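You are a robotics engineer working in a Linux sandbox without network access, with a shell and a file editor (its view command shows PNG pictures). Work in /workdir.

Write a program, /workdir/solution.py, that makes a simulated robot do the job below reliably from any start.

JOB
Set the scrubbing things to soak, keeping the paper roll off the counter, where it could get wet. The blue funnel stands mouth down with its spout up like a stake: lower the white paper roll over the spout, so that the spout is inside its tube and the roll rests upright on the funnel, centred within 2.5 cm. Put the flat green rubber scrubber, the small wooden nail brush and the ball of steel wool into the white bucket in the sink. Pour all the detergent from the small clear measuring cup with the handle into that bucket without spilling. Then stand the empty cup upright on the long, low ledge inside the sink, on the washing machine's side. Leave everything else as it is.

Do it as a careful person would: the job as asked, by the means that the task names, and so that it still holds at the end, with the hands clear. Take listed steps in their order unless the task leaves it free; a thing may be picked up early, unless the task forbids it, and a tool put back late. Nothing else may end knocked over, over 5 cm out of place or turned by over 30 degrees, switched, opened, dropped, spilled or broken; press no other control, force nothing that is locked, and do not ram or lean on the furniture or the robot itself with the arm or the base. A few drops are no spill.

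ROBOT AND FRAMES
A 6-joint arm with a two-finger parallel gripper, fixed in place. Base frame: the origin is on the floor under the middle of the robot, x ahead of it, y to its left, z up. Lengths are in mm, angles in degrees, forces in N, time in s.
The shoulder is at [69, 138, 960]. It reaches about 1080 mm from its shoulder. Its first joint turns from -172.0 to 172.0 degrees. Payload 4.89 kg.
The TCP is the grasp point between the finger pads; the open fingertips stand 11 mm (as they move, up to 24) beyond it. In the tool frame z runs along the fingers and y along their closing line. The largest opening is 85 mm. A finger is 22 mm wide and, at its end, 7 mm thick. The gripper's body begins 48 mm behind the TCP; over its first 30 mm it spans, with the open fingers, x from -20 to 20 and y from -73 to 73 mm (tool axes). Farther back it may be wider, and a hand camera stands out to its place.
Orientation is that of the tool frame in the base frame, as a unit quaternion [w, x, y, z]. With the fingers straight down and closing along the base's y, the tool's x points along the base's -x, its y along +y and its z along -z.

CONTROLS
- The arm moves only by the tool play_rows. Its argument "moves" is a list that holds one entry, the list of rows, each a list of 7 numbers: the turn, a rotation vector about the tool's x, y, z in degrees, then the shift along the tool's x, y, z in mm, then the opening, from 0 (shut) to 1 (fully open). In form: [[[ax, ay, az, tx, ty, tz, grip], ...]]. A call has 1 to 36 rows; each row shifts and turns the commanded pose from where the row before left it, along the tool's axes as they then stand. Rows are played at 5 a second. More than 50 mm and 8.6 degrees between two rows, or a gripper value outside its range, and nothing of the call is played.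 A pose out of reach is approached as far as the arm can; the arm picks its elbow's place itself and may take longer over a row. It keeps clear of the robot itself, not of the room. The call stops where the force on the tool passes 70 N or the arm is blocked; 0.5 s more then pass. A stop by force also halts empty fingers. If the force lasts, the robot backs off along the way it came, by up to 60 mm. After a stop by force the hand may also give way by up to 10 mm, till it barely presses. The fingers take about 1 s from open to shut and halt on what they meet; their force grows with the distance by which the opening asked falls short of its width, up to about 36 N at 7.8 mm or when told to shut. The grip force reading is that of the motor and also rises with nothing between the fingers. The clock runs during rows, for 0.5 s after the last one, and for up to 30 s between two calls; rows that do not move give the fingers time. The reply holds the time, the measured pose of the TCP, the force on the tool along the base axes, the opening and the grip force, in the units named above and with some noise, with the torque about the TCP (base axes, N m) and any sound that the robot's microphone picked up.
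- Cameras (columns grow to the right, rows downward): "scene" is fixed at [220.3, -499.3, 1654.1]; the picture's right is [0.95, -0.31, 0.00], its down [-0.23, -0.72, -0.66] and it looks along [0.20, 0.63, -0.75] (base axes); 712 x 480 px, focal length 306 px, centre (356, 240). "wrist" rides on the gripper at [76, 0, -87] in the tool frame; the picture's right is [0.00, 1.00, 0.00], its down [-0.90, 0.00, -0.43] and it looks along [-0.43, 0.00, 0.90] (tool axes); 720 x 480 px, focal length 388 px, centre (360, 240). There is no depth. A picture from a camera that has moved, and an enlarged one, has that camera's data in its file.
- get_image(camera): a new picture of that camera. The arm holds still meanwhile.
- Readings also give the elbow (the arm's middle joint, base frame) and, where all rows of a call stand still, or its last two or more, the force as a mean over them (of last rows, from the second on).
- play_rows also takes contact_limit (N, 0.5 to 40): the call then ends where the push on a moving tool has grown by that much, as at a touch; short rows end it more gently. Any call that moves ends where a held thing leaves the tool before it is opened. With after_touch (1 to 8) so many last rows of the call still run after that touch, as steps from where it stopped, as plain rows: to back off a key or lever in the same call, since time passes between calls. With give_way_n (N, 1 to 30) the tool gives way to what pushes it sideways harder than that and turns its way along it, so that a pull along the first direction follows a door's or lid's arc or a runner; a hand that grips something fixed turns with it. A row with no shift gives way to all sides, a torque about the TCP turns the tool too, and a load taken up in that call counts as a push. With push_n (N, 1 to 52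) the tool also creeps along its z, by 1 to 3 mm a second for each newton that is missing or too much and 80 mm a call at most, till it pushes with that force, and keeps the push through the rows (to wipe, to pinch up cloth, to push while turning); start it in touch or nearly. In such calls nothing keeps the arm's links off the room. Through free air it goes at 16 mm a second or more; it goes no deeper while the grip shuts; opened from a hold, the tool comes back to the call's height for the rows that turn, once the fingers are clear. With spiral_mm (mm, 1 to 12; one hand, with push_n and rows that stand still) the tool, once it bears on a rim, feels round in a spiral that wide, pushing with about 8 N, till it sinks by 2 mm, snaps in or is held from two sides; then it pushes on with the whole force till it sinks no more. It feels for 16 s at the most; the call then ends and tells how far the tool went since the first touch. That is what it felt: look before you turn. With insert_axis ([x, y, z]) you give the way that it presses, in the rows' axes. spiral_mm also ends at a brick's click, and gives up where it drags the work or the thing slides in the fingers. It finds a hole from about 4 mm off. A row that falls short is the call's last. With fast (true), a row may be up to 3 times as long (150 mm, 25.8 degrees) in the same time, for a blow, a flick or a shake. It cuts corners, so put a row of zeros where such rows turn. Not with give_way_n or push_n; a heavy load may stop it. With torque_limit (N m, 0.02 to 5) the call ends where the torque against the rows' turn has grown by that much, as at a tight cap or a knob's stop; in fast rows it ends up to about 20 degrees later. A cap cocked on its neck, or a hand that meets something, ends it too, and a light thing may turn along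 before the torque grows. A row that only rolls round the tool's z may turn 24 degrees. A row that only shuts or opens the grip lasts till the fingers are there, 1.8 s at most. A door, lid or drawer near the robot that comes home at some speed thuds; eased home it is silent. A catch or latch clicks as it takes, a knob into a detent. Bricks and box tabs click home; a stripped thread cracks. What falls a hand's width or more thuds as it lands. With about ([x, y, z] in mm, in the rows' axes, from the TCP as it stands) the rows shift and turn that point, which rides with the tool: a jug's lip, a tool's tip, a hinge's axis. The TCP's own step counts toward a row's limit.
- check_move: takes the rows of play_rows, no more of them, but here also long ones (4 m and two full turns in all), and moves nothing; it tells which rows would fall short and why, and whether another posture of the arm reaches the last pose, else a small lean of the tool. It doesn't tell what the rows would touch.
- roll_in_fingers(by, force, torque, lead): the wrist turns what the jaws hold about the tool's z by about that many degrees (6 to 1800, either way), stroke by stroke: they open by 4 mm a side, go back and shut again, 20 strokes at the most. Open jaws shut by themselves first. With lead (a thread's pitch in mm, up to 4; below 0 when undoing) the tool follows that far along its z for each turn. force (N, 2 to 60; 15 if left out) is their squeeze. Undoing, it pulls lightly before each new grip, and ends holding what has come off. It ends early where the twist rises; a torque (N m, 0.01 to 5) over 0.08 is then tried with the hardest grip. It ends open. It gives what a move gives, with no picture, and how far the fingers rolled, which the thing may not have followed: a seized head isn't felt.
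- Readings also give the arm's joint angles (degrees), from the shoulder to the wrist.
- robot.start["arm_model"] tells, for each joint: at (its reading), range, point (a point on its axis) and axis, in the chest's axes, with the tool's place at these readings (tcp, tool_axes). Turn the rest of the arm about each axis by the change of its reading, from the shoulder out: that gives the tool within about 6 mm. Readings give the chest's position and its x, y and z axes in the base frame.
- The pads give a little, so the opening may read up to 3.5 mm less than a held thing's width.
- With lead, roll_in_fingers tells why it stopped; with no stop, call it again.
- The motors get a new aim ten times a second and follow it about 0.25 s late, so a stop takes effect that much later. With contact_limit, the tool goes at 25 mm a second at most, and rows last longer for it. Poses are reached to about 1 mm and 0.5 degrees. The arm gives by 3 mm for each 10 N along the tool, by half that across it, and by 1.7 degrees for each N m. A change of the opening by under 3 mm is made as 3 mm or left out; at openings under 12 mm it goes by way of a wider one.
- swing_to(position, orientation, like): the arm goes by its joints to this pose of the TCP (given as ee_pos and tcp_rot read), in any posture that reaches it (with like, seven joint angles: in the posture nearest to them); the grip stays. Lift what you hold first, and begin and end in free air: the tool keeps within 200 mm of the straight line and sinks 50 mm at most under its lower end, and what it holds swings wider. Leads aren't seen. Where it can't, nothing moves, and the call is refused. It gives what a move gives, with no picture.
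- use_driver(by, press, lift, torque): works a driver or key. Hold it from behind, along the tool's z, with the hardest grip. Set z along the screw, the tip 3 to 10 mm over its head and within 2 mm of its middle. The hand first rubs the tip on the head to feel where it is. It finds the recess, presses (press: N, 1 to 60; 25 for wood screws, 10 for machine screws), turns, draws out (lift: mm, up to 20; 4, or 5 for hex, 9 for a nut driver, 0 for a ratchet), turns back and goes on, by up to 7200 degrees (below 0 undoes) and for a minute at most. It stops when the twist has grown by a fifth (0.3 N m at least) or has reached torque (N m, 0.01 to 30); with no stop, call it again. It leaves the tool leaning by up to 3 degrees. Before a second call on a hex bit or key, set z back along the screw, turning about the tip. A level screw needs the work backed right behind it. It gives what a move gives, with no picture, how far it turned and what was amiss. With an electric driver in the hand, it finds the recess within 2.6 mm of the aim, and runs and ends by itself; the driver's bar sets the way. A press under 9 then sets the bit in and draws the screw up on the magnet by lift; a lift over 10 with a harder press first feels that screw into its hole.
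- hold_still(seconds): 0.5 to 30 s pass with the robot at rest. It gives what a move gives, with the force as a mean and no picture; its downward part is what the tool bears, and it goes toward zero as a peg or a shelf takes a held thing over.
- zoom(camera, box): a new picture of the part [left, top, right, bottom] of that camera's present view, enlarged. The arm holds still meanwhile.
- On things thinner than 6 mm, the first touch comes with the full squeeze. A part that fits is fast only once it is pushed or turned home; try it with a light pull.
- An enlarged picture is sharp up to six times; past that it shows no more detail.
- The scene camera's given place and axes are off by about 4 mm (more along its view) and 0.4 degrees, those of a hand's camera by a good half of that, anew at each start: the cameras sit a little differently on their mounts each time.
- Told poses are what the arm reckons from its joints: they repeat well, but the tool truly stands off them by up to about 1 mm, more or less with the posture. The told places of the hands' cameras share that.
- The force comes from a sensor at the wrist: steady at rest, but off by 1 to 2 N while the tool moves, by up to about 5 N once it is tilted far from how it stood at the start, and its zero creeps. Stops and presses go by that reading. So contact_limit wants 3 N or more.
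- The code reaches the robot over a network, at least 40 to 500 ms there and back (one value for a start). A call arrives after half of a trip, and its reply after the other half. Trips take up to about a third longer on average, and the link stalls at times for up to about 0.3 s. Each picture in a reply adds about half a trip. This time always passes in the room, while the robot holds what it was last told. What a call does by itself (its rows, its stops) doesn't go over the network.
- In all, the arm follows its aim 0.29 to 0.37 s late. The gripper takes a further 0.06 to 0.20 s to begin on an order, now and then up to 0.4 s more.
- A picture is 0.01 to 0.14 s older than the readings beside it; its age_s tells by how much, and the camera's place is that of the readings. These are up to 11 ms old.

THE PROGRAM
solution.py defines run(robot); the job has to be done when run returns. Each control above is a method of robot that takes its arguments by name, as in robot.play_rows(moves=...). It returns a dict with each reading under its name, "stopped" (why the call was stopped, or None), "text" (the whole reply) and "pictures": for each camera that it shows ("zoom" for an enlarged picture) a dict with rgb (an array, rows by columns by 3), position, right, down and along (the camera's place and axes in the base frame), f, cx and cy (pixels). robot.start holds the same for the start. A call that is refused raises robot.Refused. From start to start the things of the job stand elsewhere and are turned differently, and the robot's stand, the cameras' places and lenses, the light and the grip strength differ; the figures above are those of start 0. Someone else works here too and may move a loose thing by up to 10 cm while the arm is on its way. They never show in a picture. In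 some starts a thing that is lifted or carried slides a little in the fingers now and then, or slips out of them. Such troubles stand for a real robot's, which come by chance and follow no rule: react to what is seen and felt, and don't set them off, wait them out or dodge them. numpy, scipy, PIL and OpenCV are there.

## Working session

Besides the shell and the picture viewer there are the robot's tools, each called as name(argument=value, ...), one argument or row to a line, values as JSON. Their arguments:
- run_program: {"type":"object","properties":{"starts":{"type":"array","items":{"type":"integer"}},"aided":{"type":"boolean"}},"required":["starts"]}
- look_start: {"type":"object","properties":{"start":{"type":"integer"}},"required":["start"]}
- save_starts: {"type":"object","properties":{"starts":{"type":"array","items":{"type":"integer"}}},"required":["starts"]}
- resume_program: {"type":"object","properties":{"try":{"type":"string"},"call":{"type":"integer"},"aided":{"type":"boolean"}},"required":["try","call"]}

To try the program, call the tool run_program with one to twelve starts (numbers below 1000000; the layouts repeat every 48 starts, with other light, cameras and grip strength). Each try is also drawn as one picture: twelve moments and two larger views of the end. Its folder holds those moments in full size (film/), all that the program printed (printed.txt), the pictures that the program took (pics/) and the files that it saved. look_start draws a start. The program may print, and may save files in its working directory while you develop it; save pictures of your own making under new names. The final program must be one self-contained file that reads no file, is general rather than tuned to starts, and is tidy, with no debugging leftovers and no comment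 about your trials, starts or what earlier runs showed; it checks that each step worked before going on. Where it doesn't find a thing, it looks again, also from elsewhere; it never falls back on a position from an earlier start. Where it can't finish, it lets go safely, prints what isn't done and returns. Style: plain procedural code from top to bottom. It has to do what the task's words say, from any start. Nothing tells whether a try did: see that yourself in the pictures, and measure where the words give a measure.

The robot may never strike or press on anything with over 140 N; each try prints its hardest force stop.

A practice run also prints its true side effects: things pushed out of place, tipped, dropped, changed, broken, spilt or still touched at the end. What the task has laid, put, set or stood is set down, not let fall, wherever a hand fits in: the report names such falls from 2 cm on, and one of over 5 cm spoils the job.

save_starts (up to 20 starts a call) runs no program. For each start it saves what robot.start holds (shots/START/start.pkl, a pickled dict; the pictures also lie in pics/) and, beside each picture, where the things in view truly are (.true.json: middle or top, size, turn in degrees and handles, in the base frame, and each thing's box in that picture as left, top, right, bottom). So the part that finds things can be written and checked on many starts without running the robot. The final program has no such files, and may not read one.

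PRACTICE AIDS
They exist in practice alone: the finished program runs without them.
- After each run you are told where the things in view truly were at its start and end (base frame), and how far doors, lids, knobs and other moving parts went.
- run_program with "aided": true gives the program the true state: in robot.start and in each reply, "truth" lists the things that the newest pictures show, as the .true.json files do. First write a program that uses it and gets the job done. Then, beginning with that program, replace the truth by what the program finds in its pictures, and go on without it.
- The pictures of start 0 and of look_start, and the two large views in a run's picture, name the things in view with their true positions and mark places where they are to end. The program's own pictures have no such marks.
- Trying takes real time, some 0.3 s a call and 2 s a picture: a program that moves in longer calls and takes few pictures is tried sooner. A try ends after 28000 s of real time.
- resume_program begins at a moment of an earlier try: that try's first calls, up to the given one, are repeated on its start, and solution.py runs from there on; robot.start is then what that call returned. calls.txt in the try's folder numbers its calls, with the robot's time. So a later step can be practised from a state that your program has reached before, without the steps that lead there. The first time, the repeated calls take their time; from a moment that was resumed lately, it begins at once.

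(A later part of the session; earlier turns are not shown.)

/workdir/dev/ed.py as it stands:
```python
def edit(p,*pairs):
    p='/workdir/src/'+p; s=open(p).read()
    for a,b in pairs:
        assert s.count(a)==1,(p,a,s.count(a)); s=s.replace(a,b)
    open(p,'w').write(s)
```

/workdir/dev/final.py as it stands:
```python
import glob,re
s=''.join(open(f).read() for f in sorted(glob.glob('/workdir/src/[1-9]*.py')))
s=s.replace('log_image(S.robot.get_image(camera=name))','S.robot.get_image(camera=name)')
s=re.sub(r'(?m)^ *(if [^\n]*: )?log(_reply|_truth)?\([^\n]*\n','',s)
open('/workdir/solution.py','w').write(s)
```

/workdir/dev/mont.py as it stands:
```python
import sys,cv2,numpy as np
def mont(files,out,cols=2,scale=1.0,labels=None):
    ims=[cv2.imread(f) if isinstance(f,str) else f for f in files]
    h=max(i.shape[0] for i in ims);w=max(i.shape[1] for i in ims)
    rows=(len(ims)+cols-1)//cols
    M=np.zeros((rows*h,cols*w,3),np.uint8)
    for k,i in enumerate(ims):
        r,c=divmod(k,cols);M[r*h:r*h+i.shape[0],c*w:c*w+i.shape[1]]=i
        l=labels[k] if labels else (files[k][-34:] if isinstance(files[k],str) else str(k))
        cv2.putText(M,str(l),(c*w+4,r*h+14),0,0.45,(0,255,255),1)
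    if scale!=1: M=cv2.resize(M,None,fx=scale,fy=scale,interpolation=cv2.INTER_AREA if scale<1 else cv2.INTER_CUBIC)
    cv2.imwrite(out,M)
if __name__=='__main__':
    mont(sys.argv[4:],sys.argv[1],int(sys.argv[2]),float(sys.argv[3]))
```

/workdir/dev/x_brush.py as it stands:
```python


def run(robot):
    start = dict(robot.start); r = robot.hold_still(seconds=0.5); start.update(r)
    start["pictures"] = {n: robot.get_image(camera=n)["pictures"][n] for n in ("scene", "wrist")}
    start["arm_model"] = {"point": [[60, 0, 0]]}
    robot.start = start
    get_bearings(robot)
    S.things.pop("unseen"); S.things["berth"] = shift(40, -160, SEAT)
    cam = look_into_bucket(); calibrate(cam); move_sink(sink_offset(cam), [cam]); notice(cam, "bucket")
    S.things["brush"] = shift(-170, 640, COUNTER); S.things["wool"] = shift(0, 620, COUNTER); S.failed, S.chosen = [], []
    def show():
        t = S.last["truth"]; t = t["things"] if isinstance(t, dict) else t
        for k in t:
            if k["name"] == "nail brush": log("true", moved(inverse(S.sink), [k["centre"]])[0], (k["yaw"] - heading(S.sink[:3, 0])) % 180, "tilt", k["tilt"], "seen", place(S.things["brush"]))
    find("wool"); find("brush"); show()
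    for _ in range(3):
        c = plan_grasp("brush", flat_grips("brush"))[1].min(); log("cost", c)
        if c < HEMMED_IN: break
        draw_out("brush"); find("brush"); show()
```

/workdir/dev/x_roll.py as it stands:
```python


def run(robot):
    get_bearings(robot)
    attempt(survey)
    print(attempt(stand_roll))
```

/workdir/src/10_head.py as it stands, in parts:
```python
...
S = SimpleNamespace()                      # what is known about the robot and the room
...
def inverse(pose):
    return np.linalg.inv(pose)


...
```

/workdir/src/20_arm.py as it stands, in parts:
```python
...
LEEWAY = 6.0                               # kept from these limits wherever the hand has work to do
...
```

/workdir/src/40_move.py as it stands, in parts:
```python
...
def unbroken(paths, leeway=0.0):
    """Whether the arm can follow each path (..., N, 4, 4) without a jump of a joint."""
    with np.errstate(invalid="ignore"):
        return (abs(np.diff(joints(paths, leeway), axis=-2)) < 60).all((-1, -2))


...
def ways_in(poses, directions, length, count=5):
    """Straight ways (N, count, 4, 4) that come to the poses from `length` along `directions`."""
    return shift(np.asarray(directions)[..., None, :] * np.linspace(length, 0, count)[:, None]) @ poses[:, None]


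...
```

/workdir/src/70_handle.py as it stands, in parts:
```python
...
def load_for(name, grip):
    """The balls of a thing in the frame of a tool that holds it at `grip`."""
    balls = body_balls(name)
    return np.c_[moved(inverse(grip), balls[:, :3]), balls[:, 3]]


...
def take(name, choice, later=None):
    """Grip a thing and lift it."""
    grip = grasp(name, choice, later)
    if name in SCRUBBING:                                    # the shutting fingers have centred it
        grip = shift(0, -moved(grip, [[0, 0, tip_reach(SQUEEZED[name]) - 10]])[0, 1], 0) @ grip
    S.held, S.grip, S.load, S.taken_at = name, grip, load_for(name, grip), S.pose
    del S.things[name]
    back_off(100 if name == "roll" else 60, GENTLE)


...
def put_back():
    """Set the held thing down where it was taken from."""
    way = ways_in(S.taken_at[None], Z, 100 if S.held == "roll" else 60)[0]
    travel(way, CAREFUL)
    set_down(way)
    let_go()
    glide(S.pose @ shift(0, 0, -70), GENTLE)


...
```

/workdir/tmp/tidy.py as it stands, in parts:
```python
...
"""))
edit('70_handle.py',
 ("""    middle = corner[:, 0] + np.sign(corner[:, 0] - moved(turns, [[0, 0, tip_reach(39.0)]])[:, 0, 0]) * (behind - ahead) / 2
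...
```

run_program(
  starts=[261,267,272,252,243,258],
)

```text
start 261: the program ran to its end; ended at 435 s after 162 calls; force stops 0; side effects: none; picture: runs/054_start261/film.png
truly, at the start (base frame, mm): kitchen roll middle [613.0, 89.0, 1029.0], turned 128.0 degrees; funnel middle [893.0, 379.0, 976.0], turned 104.0 degrees; silicone scrubber middle [417.0, 834.0, 935.0], turned -45.0 degrees; bucket middle [405.0, 518.0, 751.0], turned -39.0 degrees; nail brush middle [68.0, 599.0, 931.0], turned 98.0 degrees; steel scourer middle [193.0, 761.0, 931.0], turned -34.0 degrees; measuring cup middle [317.0, 919.0, 957.0], turned 13.0 degrees; sink ledge top [571.0, 277.0, 828.0], turned -45.0 degrees; night light middle [130.0, 809.0, 1216.0], turned 45.0 degrees; swivel spout middle [514.0, 638.0, 1019.0], turned to 35.5 degrees (shut -35.0, open 60.0)
truly, at the end (base frame, mm): kitchen roll middle [898.0, 376.0, 1086.0], turned 127.0 degrees; funnel middle [893.0, 380.0, 976.0], turned 104.0 degrees; silicone scrubber middle [396.0, 466.0, 633.0], turned -157.0 degrees; bucket middle [405.0, 518.0, 751.0], turned -39.0 degrees; nail brush middle [310.0, 536.0, 643.0], turned 102.0 degrees; steel scourer middle [379.0, 560.0, 643.0], turned -140.0 degrees; measuring cup middle [566.0, 282.0, 871.0], turned 166.0 degrees; swivel spout middle [514.0, 638.0, 1019.0], turned to 35.5 degrees (shut -35.0, open 60.0); bucket handle middle [511.0, 432.0, 886.0], turned to -0.0 degrees (shut 0.0, open 164.0); night light middle [130.0, 809.0, 1216.0], turned 45.0 degrees; cold tap handle middle [566.0, 673.0, 969.0], turned to 0.0 degrees (shut 0.0, open 80.0)
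truly, parts that move: swivel spout turns from -35 (shut) to 60 (open) degrees: 35.5 at the start, 35.5 to 35.5 on the way, 35.5 at the end; soil level dial turns from 0 (shut) to 114 (open) degrees: 76 at the start, 76 to 76 on the way, 76 at the end; cold tap handle turns from 0 (shut) to 80 (open) degrees: 0 at the start, 0 to 0 on the way, 0 at the end; hand soap pump slides from 0 (shut) to 9 (open) mm: -0 at the start, -0 to -0 on the way, -0 at the end; castile soap pump slides from 0 (shut) to 9 (open) mm: -0 at the start, -0 to -0 on the way, -0 at the end; bucket handle turns from 0 (shut) to 164 (open) degrees: -0 at the start, -0 to -0 on the way, -0 at the end; hot tap handle turns from 0 (shut) to 80 (open) degrees: 0 at the start, 0 to 0 on the way, 0 at the end; wash temperature dial turns from 0 (shut) to 114 (open) degrees: 76 at the start, 76 to 76 on the way, 76 at the end

start 267: the program ran to its end; ended at 462 s after 189 calls; force stops 0; side effects: none; picture: runs/054_start267/film.png
truly, at the start (base frame, mm): kitchen roll middle [58.0, -738.0, 1029.0], turned -90.0 degrees; funnel middle [200.0, -875.0, 976.0], turned 130.0 degrees; silicone scrubber middle [834.0, -559.0, 935.0], turned -135.0 degrees; bucket middle [536.0, -528.0, 751.0], turned -129.0 degrees; nail brush middle [600.0, -105.0, 931.0], turned -39.0 degrees; steel scourer middle [655.0, -252.0, 931.0], turned -62.0 degrees; measuring cup middle [824.0, -403.0, 957.0], turned 43.0 degrees; sink ledge top [277.0, -713.0, 828.0], turned -135.0 degrees
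truly, at the end (base frame, mm): kitchen roll middle [202.0, -878.0, 1086.0], turned 31.0 degrees; funnel middle [196.0, -877.0, 976.0], turned 130.0 degrees; silicone scrubber middle [561.0, -466.0, 633.0], turned 115.0 degrees; bucket middle [536.0, -528.0, 751.0], turned -129.0 degrees; nail brush middle [595.0, -465.0, 656.0], turned 45.0 degrees; steel scourer middle [490.0, -512.0, 643.0], turned -58.0 degrees; measuring cup middle [287.0, -709.0, 871.0], turned 180.0 degrees; sink ledge top [277.0, -713.0, 828.0], turned -135.0 degrees; swivel spout middle [638.0, -655.0, 1019.0], turned to 35.5 degrees (shut -35.0, open 60.0); bucket handle middle [450.0, -634.0, 886.0], turned to -0.0 degrees (shut 0.0, open 164.0); night light middle [809.0, -271.0, 1216.0], turned -45.0 degrees; cold tap handle middle [673.0, -708.0, 969.0], turned to 0.0 degrees (shut 0.0, open 80.0); hand soap pump middle [414.0, -823.0, 976.0], slid to -0.0 (shut 0.0, open 9.0); outlet test button middle [817.0, -262.0, 1168.0], slid to -0.0 (shut 0.0, open 2.0)
truly, parts that move: hand soap pump slides from 0 (shut) to 9 (open) mm: -0 at the start, -0 to -0 on the way, -0 at the end; swivel spout turns from -35 (shut) to 60 (open) degrees: 35.5 at the start, 35.5 to 35.5 on the way, 35.5 at the end; cold tap handle turns from 0 (shut) to 80 (open) degrees: 0 at the start, 0 to 0 on the way, 0 at the end; bucket handle turns from 0 (shut) to 164 (open) degrees: -0 at the start, -0 to -0 on the way, -0 at the end; hot tap handle turns from 0 (shut) to 80 (open) degrees: 0 at the start, 0 to 0 on the way, 0 at the end; castile soap pump slides from 0 (shut) to 9 (open) mm: -0 at the start, -0 to -0 on the way, -0 at the end; outlet test button slides from 0 (shut) to 2 (open) mm: -0 at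 the start, -0 to -0 on the way, -0 at the end; soil level dial turns from 0 (shut) to 114 (open) degrees: 76 at the start, 76 to 76 on the way, 76 at the end

start 272: the program ran to its end; ended at 403 s after 179 calls; force stops 0; side effects: none; picture: runs/054_start272/film.png
truly, at the start (base frame, mm): kitchen roll middle [435.0, -389.0, 1029.0], turned -160.0 degrees; funnel middle [897.0, -372.0, 976.0], turned -107.0 degrees; silicone scrubber middle [884.0, 294.0, 935.0], turned -90.0 degrees; bucket middle [653.0, 108.0, 751.0], turned -84.0 degrees; nail brush middle [485.0, 409.0, 931.0], turned 25.0 degrees; steel scourer middle [666.0, 390.0, 931.0], turned 12.0 degrees; measuring cup middle [890.0, 392.0, 957.0], turned 134.0 degrees; sink ledge top [600.0, -208.0, 828.0], turned -90.0 degrees; soil level dial middle [581.0, -554.0, 1024.0], turned to 76.0 degrees (shut 0.0, open 114.0)
truly, at the end (base frame, mm): kitchen roll middle [901.0, -360.0, 1085.0], turned -167.0 degrees; funnel middle [897.0, -371.0, 976.0], turned -107.0 degrees; silicone scrubber middle [594.0, 166.0, 633.0], turned 72.0 degrees; bucket middle [653.0, 108.0, 751.0], turned -84.0 degrees; nail brush middle [655.0, 89.0, 643.0], turned -109.0 degrees; steel scourer middle [660.0, 197.0, 650.0], turned -40.0 degrees; measuring cup middle [600.0, -198.0, 871.0], turned -45.0 degrees; sink ledge top [600.0, -208.0, 828.0], turned -90.0 degrees; swivel spout middle [814.0, 88.0, 1019.0], turned to 35.5 degrees (shut -35.0, open 60.0); bucket handle middle [667.0, -27.0, 886.0], turned to -0.0 degrees (shut 0.0, open 164.0); cold tap handle middle [877.0, 75.0, 969.0], turned to 0.0 degrees (shut 0.0, open 80.0); hand soap pump middle [775.0, -186.0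, 976.0], slid to -0.0 (shut 0.0, open 9.0); hot tap handle middle [876.0, 188.0, 969.0], turned to 0.0 degrees (shut 0.0, open 80.0)
truly, parts that move: soil level dial turns from 0 (shut) to 114 (open) degrees: 76 at the start, 76 to 76 on the way, 76 at the end; hand soap pump slides from 0 (shut) to 9 (open) mm: -0 at the start, -0 to -0 on the way, -0 at the end; castile soap pump slides from 0 (shut) to 9 (open) mm: -0 at the start, -0 to -0 on the way, -0 at the end; swivel spout turns from -35 (shut) to 60 (open) degrees: 35.5 at the start, 35.5 to 35.5 on the way, 35.5 at the end; cold tap handle turns from 0 (shut) to 80 (open) degrees: 0 at the start, 0 to 0 on the way, 0 at the end; bucket handle turns from 0 (shut) to 164 (open) degrees: -0 at the start, -0 to -0 on the way, -0 at the end; hot tap handle turns from 0 (shut) to 80 (open) degrees: 0 at the start, 0 to 0 on the way, 0 at the end; wash temperature dial turns from 0 (shut) to 114 (open) degrees: 76 at the start, 76 to 76 on the way, 76 at the end

start 252: the program ran to its end; ended at 391 s after 159 calls; force stops 0; side effects: none; picture: runs/054_start252/film.png
truly, at the start (base frame, mm): kitchen roll middle [248.0, -726.0, 1029.0], turned 22.0 degrees; funnel middle [416.0, -836.0, 976.0], turned 60.0 degrees; silicone scrubber middle [904.0, -417.0, 935.0], turned -135.0 degrees; bucket middle [605.0, -389.0, 751.0], turned -129.0 degrees; nail brush middle [683.0, 26.0, 931.0], turned 117.0 degrees; steel scourer middle [801.0, -115.0, 931.0], turned -153.0 degrees; measuring cup middle [883.0, -254.0, 957.0], turned 46.0 degrees; sink ledge top [348.0, -571.0, 828.0], turned -135.0 degrees; soil level dial middle [90.0, -802.0, 1024.0], turned to 76.0 degrees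 (shut 0.0, open 114.0); wash temperature dial middle [13.0, -879.0, 1024.0], turned to 76.0 degrees (shut 0.0, open 114.0)
truly, at the end (base frame, mm): kitchen roll middle [413.0, -845.0, 1085.0], turned 30.0 degrees; funnel middle [422.0, -835.0, 976.0], turned 60.0 degrees; silicone scrubber middle [557.0, -377.0, 633.0], turned 115.0 degrees; bucket middle [604.0, -389.0, 751.0], turned -129.0 degrees; nail brush middle [643.0, -308.0, 643.0], turned 95.0 degrees; steel scourer middle [525.0, -451.0, 643.0], turned 3.0 degrees; measuring cup middle [356.0, -566.0, 871.0], turned 179.0 degrees; sink ledge top [348.0, -571.0, 828.0], turned -135.0 degrees; swivel spout middle [709.0, -514.0, 1019.0], turned to 35.5 degrees (shut -35.0, open 60.0); bucket handle middle [519.0, -495.0, 886.0], turned to -0.0 degrees (shut 0.0, open 164.0); cold tap handle middle [744.0, -567.0, 969.0], turned to 0.0 degrees (shut 0.0, open 80.0); hand soap pump middle [483.0, -684.0, 976.0], slid to -0.0 (shut 0.0, open 9.0)
truly, parts that move: soil level dial turns from 0 (shut) to 114 (open) degrees: 76 at the start, 76 to 76 on the way, 76 at the end; wash temperature dial turns from 0 (shut) to 114 (open) degrees: 76 at the start, 76 to 76 on the way, 76 at the end; hand soap pump slides from 0 (shut) to 9 (open) mm: -0 at the start, -0 to -0 on the way, -0 at the end; castile soap pump slides from 0 (shut) to 9 (open) mm: -0 at the start, -0 to -0 on the way, -0 at the end; swivel spout turns from -35 (shut) to 60 (open) degrees: 35.5 at the start, 35.5 to 35.5 on the way, 35.5 at the end; cold tap handle turns from 0 (shut) to 80 (open) degrees: 0 at the start, 0 to 0 on the way, 0 at the end; bucket handle turns from 0 (shut) to 164 (open) degrees: -0 at the start, -0 to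 -0 on the way, -0 at the end; hot tap handle turns from 0 (shut) to 80 (open) degrees: 0 at the start, 0 to 0 on the way, 0 at the end

start 243: the program ran to its end; ended at 419 s after 164 calls; force stops 0; side effects: none; picture: runs/054_start243/film.png
truly, at the start (base frame, mm): kitchen roll middle [492.0, -327.0, 1029.0], turned -126.0 degrees; funnel middle [741.0, -293.0, 976.0], turned -11.0 degrees; silicone scrubber middle [884.0, 344.0, 935.0], turned -90.0 degrees; bucket middle [653.0, 129.0, 751.0], turned -84.0 degrees; nail brush middle [406.0, 471.0, 931.0], turned -126.0 degrees; steel scourer middle [557.0, 463.0, 931.0], turned 6.0 degrees; measuring cup middle [845.0, 472.0, 957.0], turned 130.0 degrees; sink ledge top [600.0, -158.0, 828.0], turned -90.0 degrees
truly, at the end (base frame, mm): kitchen roll middle [731.0, -296.0, 1085.0], turned -131.0 degrees; funnel middle [741.0, -297.0, 976.0], turned -11.0 degrees; silicone scrubber middle [605.0, 166.0, 633.0], turned 153.0 degrees; bucket middle [653.0, 129.0, 751.0], turned -84.0 degrees; nail brush middle [647.0, 100.0, 643.0], turned 70.0 degrees; steel scourer middle [603.0, 180.0, 657.0], turned 108.0 degrees; measuring cup middle [602.0, -148.0, 871.0], turned -135.0 degrees; sink ledge top [600.0, -158.0, 828.0], turned -90.0 degrees; swivel spout middle [814.0, 138.0, 1019.0], turned to 35.5 degrees (shut -35.0, open 60.0); bucket handle middle [667.0, -6.0, 886.0], turned to -0.0 degrees (shut 0.0, open 164.0); cold tap handle middle [877.0, 125.0, 969.0], turned to 0.0 degrees (shut 0.0, open 80.0)
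truly, parts that move: hand soap pump slides from 0 (shut) to 9 (open) mm: -0 at the start, -0 to -0 on the way, -0 at the end; castile soap pump slides from 0 (shut) to 9 (open) mm: -0 at the start, -0 to -0 on the way, -0 at the end; swivel spout turns from -35 (shut) to 60 (open) degrees: 35.5 at the start, 35.5 to 35.5 on the way, 35.5 at the end; cold tap handle turns from 0 (shut) to 80 (open) degrees: 0 at the start, 0 to 0 on the way, 0 at the end; bucket handle turns from 0 (shut) to 164 (open) degrees: -0 at the start, -0 to -0 on the way, -0 at the end; hot tap handle turns from 0 (shut) to 80 (open) degrees: 0 at the start, 0 to 0 on the way, 0 at the end; soil level dial turns from 0 (shut) to 114 (open) degrees: 76 at the start, 76 to 76 on the way, 76 at the end; wash temperature dial turns from 0 (shut) to 114 (open) degrees: 76 at the start, 76 to 76 on the way, 76 at the end

start 258: the program ran to its end; ended at 430 s after 179 calls; force stops 0; side effects: none; picture: runs/054_start258/film.png
truly, at the start (base frame, mm): kitchen roll middle [82.0, -479.0, 1029.0], turned 36.0 degrees; funnel middle [388.0, -817.0, 976.0], turned -173.0 degrees; silicone scrubber middle [834.0, -346.0, 935.0], turned -135.0 degrees; bucket middle [534.0, -318.0, 751.0], turned -129.0 degrees; nail brush middle [587.0, 9.0, 931.0], turned -14.0 degrees; steel scourer middle [733.0, -82.0, 931.0], turned 73.0 degrees; measuring cup middle [861.0, -180.0, 957.0], turned -98.0 degrees; sink ledge top [277.0, -501.0, 828.0], turned -135.0 degrees; night light middle [809.0, -59.0, 1216.0], turned -45.0 degrees; swivel spout middle [638.0, -443.0, 1019.0], turned to 35.5 degrees (shut -35.0, open 60.0)
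truly, at the end (base frame, mm): kitchen roll middle [404.0, -810.0, 1085.0], turned -143.0 degrees; funnel middle [390.0, -814.0, 976.0], turned -173.0 degrees; silicone scrubber middle [489.0, -312.0, 633.0], turned 112.0 degrees; bucket middle [534.0, -318.0, 751.0], turned -129.0 degrees; nail brush middle [552.0, -223.0, 643.0], turned 11.0 degrees; steel scourer middle [569.0, -300.0, 643.0], turned -120.0 degrees; measuring cup middle [283.0, -489.0, 871.0], turned 79.0 degrees; sink ledge top [277.0, -501.0, 828.0], turned -135.0 degrees; swivel spout middle [638.0, -443.0, 1019.0], turned to 35.5 degrees (shut -35.0, open 60.0); bucket handle middle [448.0, -424.0, 886.0], turned to -0.0 degrees (shut 0.0, open 164.0); night light middle [809.0, -59.0, 1216.0], turned -45.0 degrees; cold tap handle middle [673.0, -496.0, 969.0], turned to 0.0 degrees (shut 0.0, open 80.0); hand soap pump middle [412.0, -613.0, 976.0], slid to -0.0 (shut 0.0, open 9.0)
truly, parts that move: swivel spout turns from -35 (shut) to 60 (open) degrees: 35.5 at the start, 35.5 to 35.5 on the way, 35.5 at the end; hand soap pump slides from 0 (shut) to 9 (open) mm: -0 at the start, -0 to -0 on the way, -0 at the end; castile soap pump slides from 0 (shut) to 9 (open) mm: -0 at the start, -0 to -0 on the way, -0 at the end; cold tap handle turns from 0 (shut) to 80 (open) degrees: 0 at the start, 0 to 0 on the way, 0 at the end; bucket handle turns from 0 (shut) to 164 (open) degrees: -0 at the start, -0 to -0 on the way, -0 at the end; hot tap handle turns from 0 (shut) to 80 (open) degrees: 0 at the start, 0 to 0 on the way, 0 at the end; soil level dial turns from 0 (shut) to 114 (open) degrees: 76 at the start, 76 to 76 on the way, 76 at the end; wash temperature dial turns from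 0 (shut) to 114 (open) degrees: 76 at the start, 76 to 76 on the way, 76 at the end
trouble: no clear way
```

View /workdir/runs/054_start258/film.png

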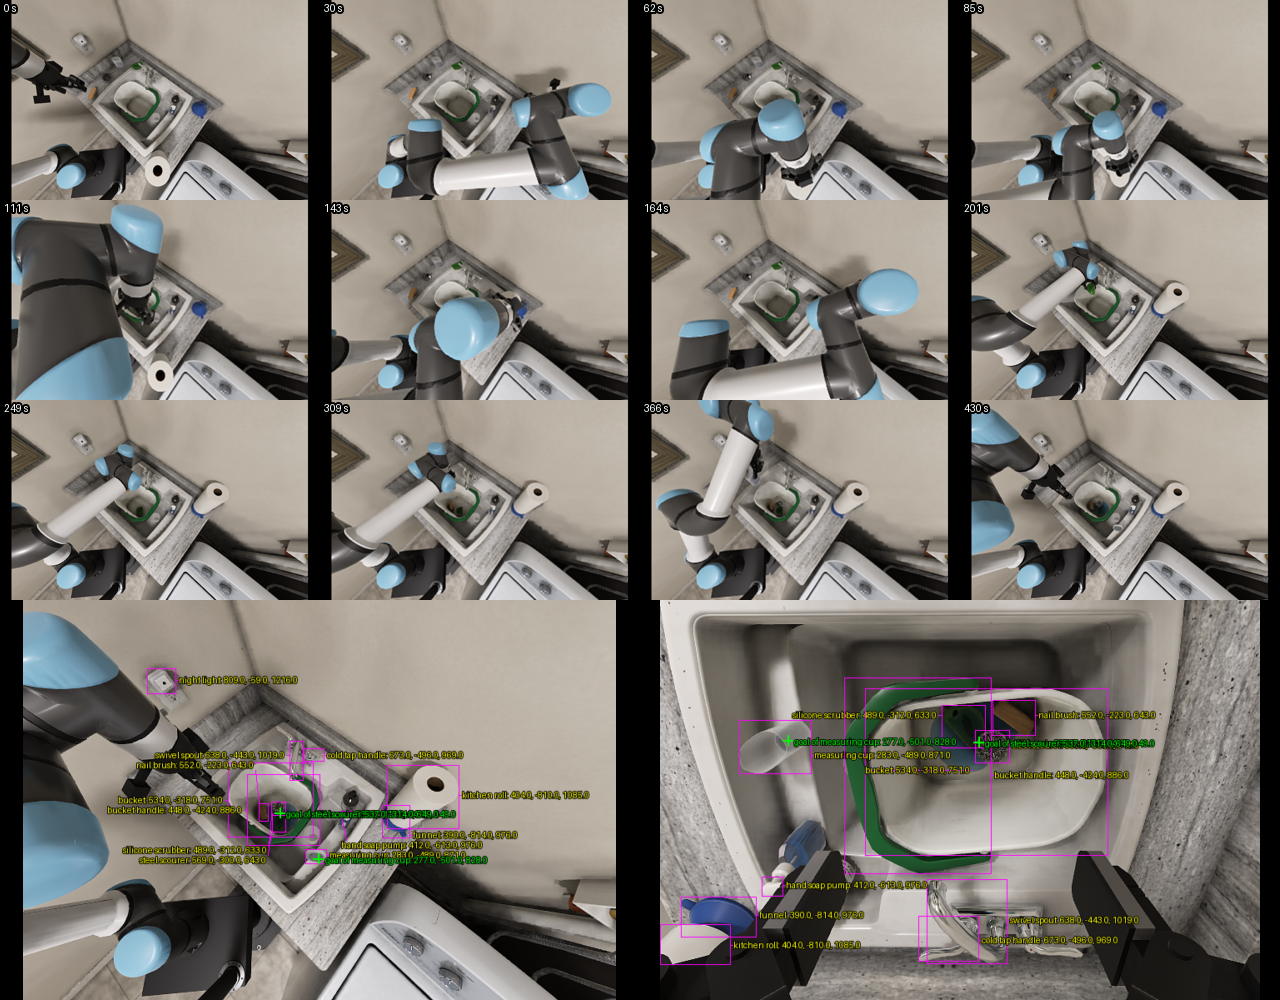

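```bash
cd /workdir && cat runs/054_start258/printed.txt; cat dev/calls.py; cut -c1-150 runs/054_start258/calls.txt | head -200 | awk '{print}' | cut -c1-90 | sed -n 1,185p | awk 'NR%1==0' | tr -s ' ' | cut -c1-60 | paste - - | head -95
```

```text
trouble: no clear way
import sys
L=[l.split() for l in open(f'/workdir/runs/{sys.argv[1]}/calls.txt') if l[0].isdigit()]
a,b=int(sys.argv[2]),int(sys.argv[3])
print(' '.join('%s:%s@%.0f'%(l[0],l[3][0],float(l[1])) for l in L if a<=int(l[0])<=b))
1 0.9 s check_move	2 4.2 s play_rows
3 4.3 s get_image	4 5.4 s check_move
5 8.1 s play_rows	6 8.2 s get_image
7 9.8 s check_move	8 16.5 s play_rows
9 16.6 s get_image	10 24.1 s get_image
11 24.4 s check_move	12 28.9 s play_rows
13 29.0 s get_image	14 29.8 s check_move
15 36.7 s play_rows	16 36.8 s get_image
17 40.8 s check_move	18 47.3 s play_rows
19 47.4 s get_image	20 50.4 s play_rows
21 52.1 s play_rows	22 55.6 s play_rows
23 57.1 s play_rows	24 60.2 s play_rows
25 60.3 s get_image	26 62.1 s check_move
27 67.7 s play_rows	28 67.7 s get_image
29 68.0 s get_image	30 71.6 s play_rows
31 71.7 s check_move	32 77.2 s play_rows
33 79.0 s play_rows	34 84.5 s play_rows
35 85.7 s hold_still	36 86.8 s play_rows
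37 88.2 s play_rows	38 90.7 s play_rows
39 92.2 s play_rows	40 92.3 s check_move
41 95.8 s play_rows	42 95.9 s get_image
43 96.8 s check_move	44 104.1 s play_rows
45 104.2 s get_image	46 108.1 s check_move
47 110.7 s play_rows	48 117.2 s play_rows
49 119.7 s play_rows	50 119.8 s get_image
51 123.0 s play_rows	52 124.7 s play_rows
53 128.2 s play_rows	54 130.3 s play_rows
55 133.4 s play_rows	56 133.5 s get_image
57 135.4 s check_move	58 143.1 s play_rows
59 146.0 s play_rows	60 146.1 s get_image
61 146.4 s get_image	62 149.4 s play_rows
63 153.9 s play_rows	64 157.8 s play_rows
65 159.0 s hold_still	66 160.3 s play_rows
67 161.7 s play_rows	68 164.2 s play_rows
69 165.7 s play_rows	70 165.8 s get_image
71 167.8 s check_move	72 173.3 s play_rows
73 173.3 s get_image	74 176.0 s check_move
75 178.1 s play_rows	76 178.2 s get_image
77 181.5 s play_rows	78 183.2 s play_rows
79 186.7 s play_rows	80 186.8 s get_image
81 189.1 s play_rows	82 191.6 s play_rows
83 194.3 s check_move	84 200.7 s play_rows
85 200.8 s get_image	86 205.6 s play_rows
87 212.1 s play_rows	88 213.3 s hold_still
89 214.6 s play_rows	90 218.6 s play_rows
91 219.7 s play_rows	92 219.9 s check_move
93 222.4 s play_rows	94 222.5 s get_image
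95 224.2 s check_move	96 226.9 s play_rows
97 227.1 s get_image	98 229.7 s check_move
99 232.0 s play_rows	100 232.1 s get_image
101 235.3 s play_rows	102 237.0 s play_rows
103 240.3 s play_rows	104 240.4 s get_image
105 242.2 s play_rows	106 244.8 s play_rows
107 246.2 s check_move	108 248.9 s play_rows
109 248.9 s get_image	110 253.7 s play_rows
111 260.5 s play_rows	112 261.7 s hold_still
113 263.0 s play_rows	114 266.9 s play_rows
115 268.4 s play_rows	116 268.5 s check_move
117 271.1 s play_rows	118 271.1 s get_image
119 272.7 s check_move	120 276.4 s play_rows
121 276.5 s get_image	122 278.7 s check_move
123 285.5 s play_rows	124 285.6 s get_image
125 287.6 s check_move	126 288.9 s play_rows
127 289.0 s get_image	128 291.8 s play_rows
129 293.6 s play_rows	130 297.2 s play_rows
131 297.2 s get_image	132 299.6 s play_rows
133 302.1 s play_rows	134 303.4 s check_move
135 309.4 s play_rows	136 309.4 s get_image
137 314.2 s play_rows	138 320.5 s play_rows
139 321.7 s hold_still	140 323.2 s play_rows
141 327.1 s play_rows	142 328.0 s play_rows
143 328.1 s check_move	144 331.3 s play_rows
145 331.4 s get_image	146 332.8 s check_move
147 335.9 s play_rows	148 336.0 s get_image
149 342.1 s check_move	150 345.0 s play_rows
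151 345.1 s get_image	152 347.5 s play_rows
153 349.2 s play_rows	154 352.6 s play_rows
155 352.6 s get_image	156 355.0 s play_rows
157 357.5 s play_rows	158 359.2 s check_move
159 365.6 s play_rows	160 373.1 s play_rows
161 373.1 s get_image	162 380.6 s play_rows
163 386.9 s play_rows	164 393.5 s hold_still
165 401.4 s play_rows	166 401.5 s get_image
167 401.8 s check_move	168 406.3 s play_rows
169 408.2 s play_rows	170 414.6 s play_rows
171 415.9 s hold_still	172 417.0 s play_rows
173 420.5 s play_rows	174 422.1 s play_rows
175 422.2 s check_move	176 424.3 s play_rows
177 424.4 s get_image	178 424.6 s check_move
179 429.6 s play_rows	
```

```bash
cd /workdir && cat dev/pics.py; ls runs/054_start258/pics | head -60 | tr '\n' ' '
```

```text
import sys,glob,cv2,os
from mont import mont
fs=sorted(glob.glob(f'/workdir/runs/{sys.argv[1]}/pics/*.png')); a,b=int(sys.argv[2]),int(sys.argv[3])
fs=fs[a:b]; print([os.path.basename(f)[:-4] for f in fs])
mont([cv2.resize(cv2.imread(f),(720,480)) for f in fs],'/workdir/tmp/m.png',int(sys.argv[4]) if len(sys.argv)>4 else 3,float(sys.argv[5]) if len(sys.argv)>5 else .65)
000_scene.json 000_scene.png 000_wrist.json 000_wrist.png 003_wrist.json 003_wrist.png 007_wrist.json 007_wrist.png 011_wrist.json 011_wrist.png 012_scene.json 012_scene.png 015_wrist.json 015_wrist.png 020_wrist.json 020_wrist.png 024_wrist.json 024_wrist.png 031_wrist.json 031_wrist.png 036_scene.json 036_scene.png 037_wrist.json 037_wrist.png 054_wrist.json 054_wrist.png 058_wrist.json 058_wrist.png 065_wrist.json 065_wrist.png 073_wrist.json 073_wrist.png 078_scene.json 078_scene.png 079_wrist.json 079_wrist.png 090_wrist.json 090_wrist.png 094_wrist.json 094_wrist.png 097_wrist.json 097_wrist.png 102_wrist.json 102_wrist.png 108_scene.json 108_scene.png 118_wrist.json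 118_wrist.png 122_wrist.json 122_wrist.png 125_wrist.json 125_wrist.png 130_wrist.json 130_wrist.png 135_scene.json 135_scene.png 145_wrist.json 145_wrist.png 148_wrist.json 148_wrist.png 
```

```bash
cd /workdir/dev && python3 pics.py 054_start258 7 19 4 0.55
```

```text
['020_wrist', '024_wrist', '031_wrist', '036_scene', '037_wrist', '054_wrist', '058_wrist', '065_wrist', '073_wrist', '078_scene', '079_wrist', '090_wrist']
```

View /workdir/tmp/m.png

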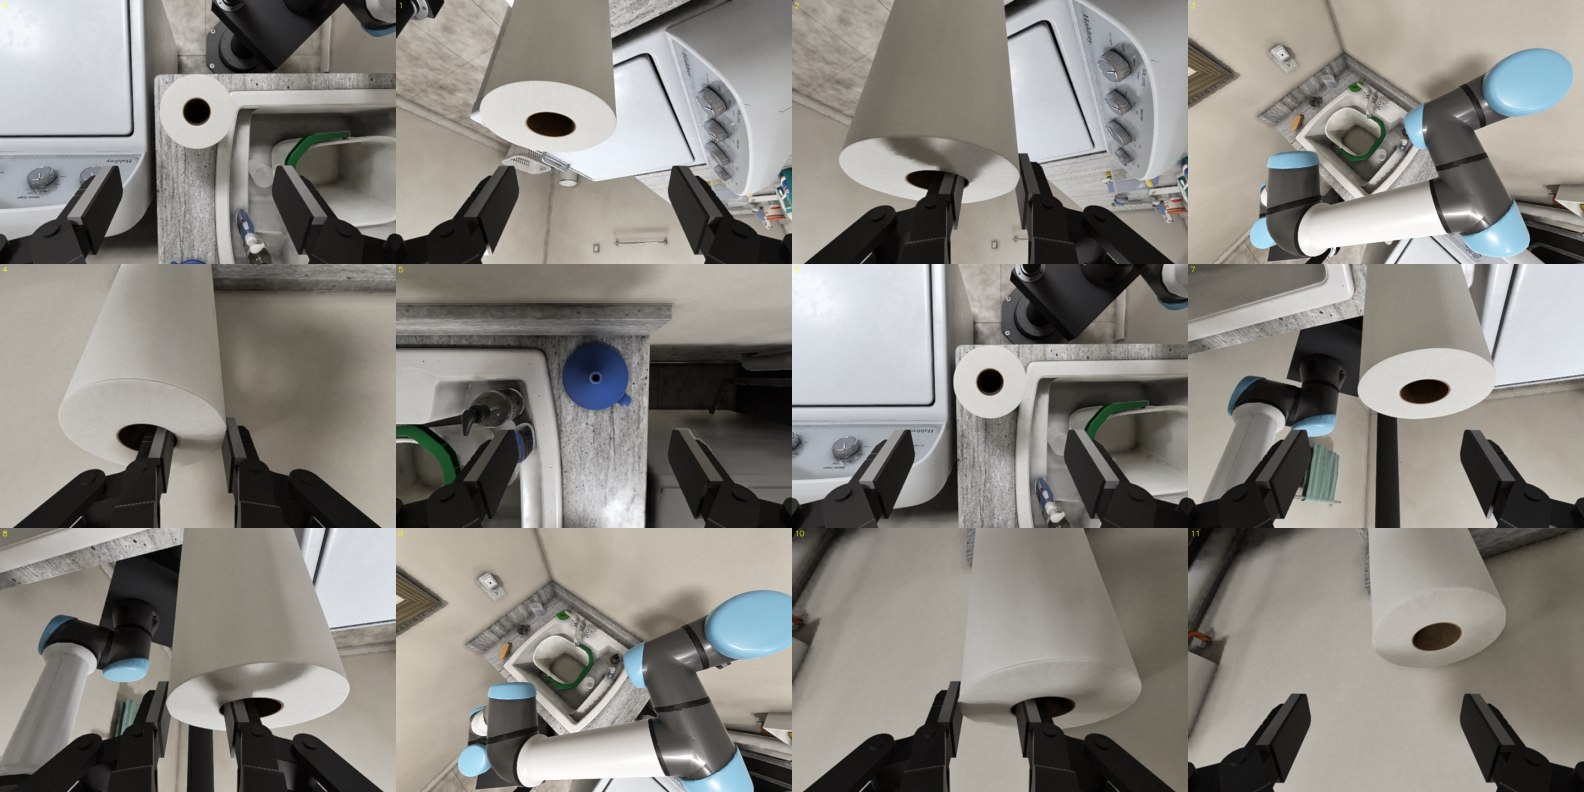

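```bash
cd /workdir && python3 - <<'EOF'
import sys
sys.path.insert(0, '/workdir/dev')
from ed import edit
edit('70_handle.py',
 ("""    S.held, S.grip, S.load, S.taken_at = name, grip, load_for(name, grip), S.pose
""", """    S.held, S.grip, S.load = name, grip, load_for(name, grip)
    S.taken_at, S.taken_from = S.pose, S.pose @ inverse(grip)
"""),
 ('''    """Set the held thing down where it was taken from."""
    way = ways_in(S.taken_at[None], Z, 100 if S.held == "roll" else 60)[0]
''', '''    """Set the held thing down where it was taken from; if the arm can, allowing for how it has slid."""
    ways = ways_in(np.array([S.taken_from @ S.grip, S.taken_at]), Z, 100 if S.held == "roll" else 60)
    way = ways[0] if unbroken(ways[0], LEEWAY / 2) else ways[1]
'''))
EOF
grep -n "taken_at\|taken_from" src/*.py dev/x_roll.py dev/x_cup.py dev/x_brush.py; python3 dev/final.py && python3 -c "import solution"
```

```text
src/70_handle.py:196:    S.taken_at, S.taken_from = S.pose, S.pose @ inverse(grip)
src/70_handle.py:227:    ways = ways_in(np.array([S.taken_from @ S.grip, S.taken_at]), Z, 100 if S.held == "roll" else 60)
```

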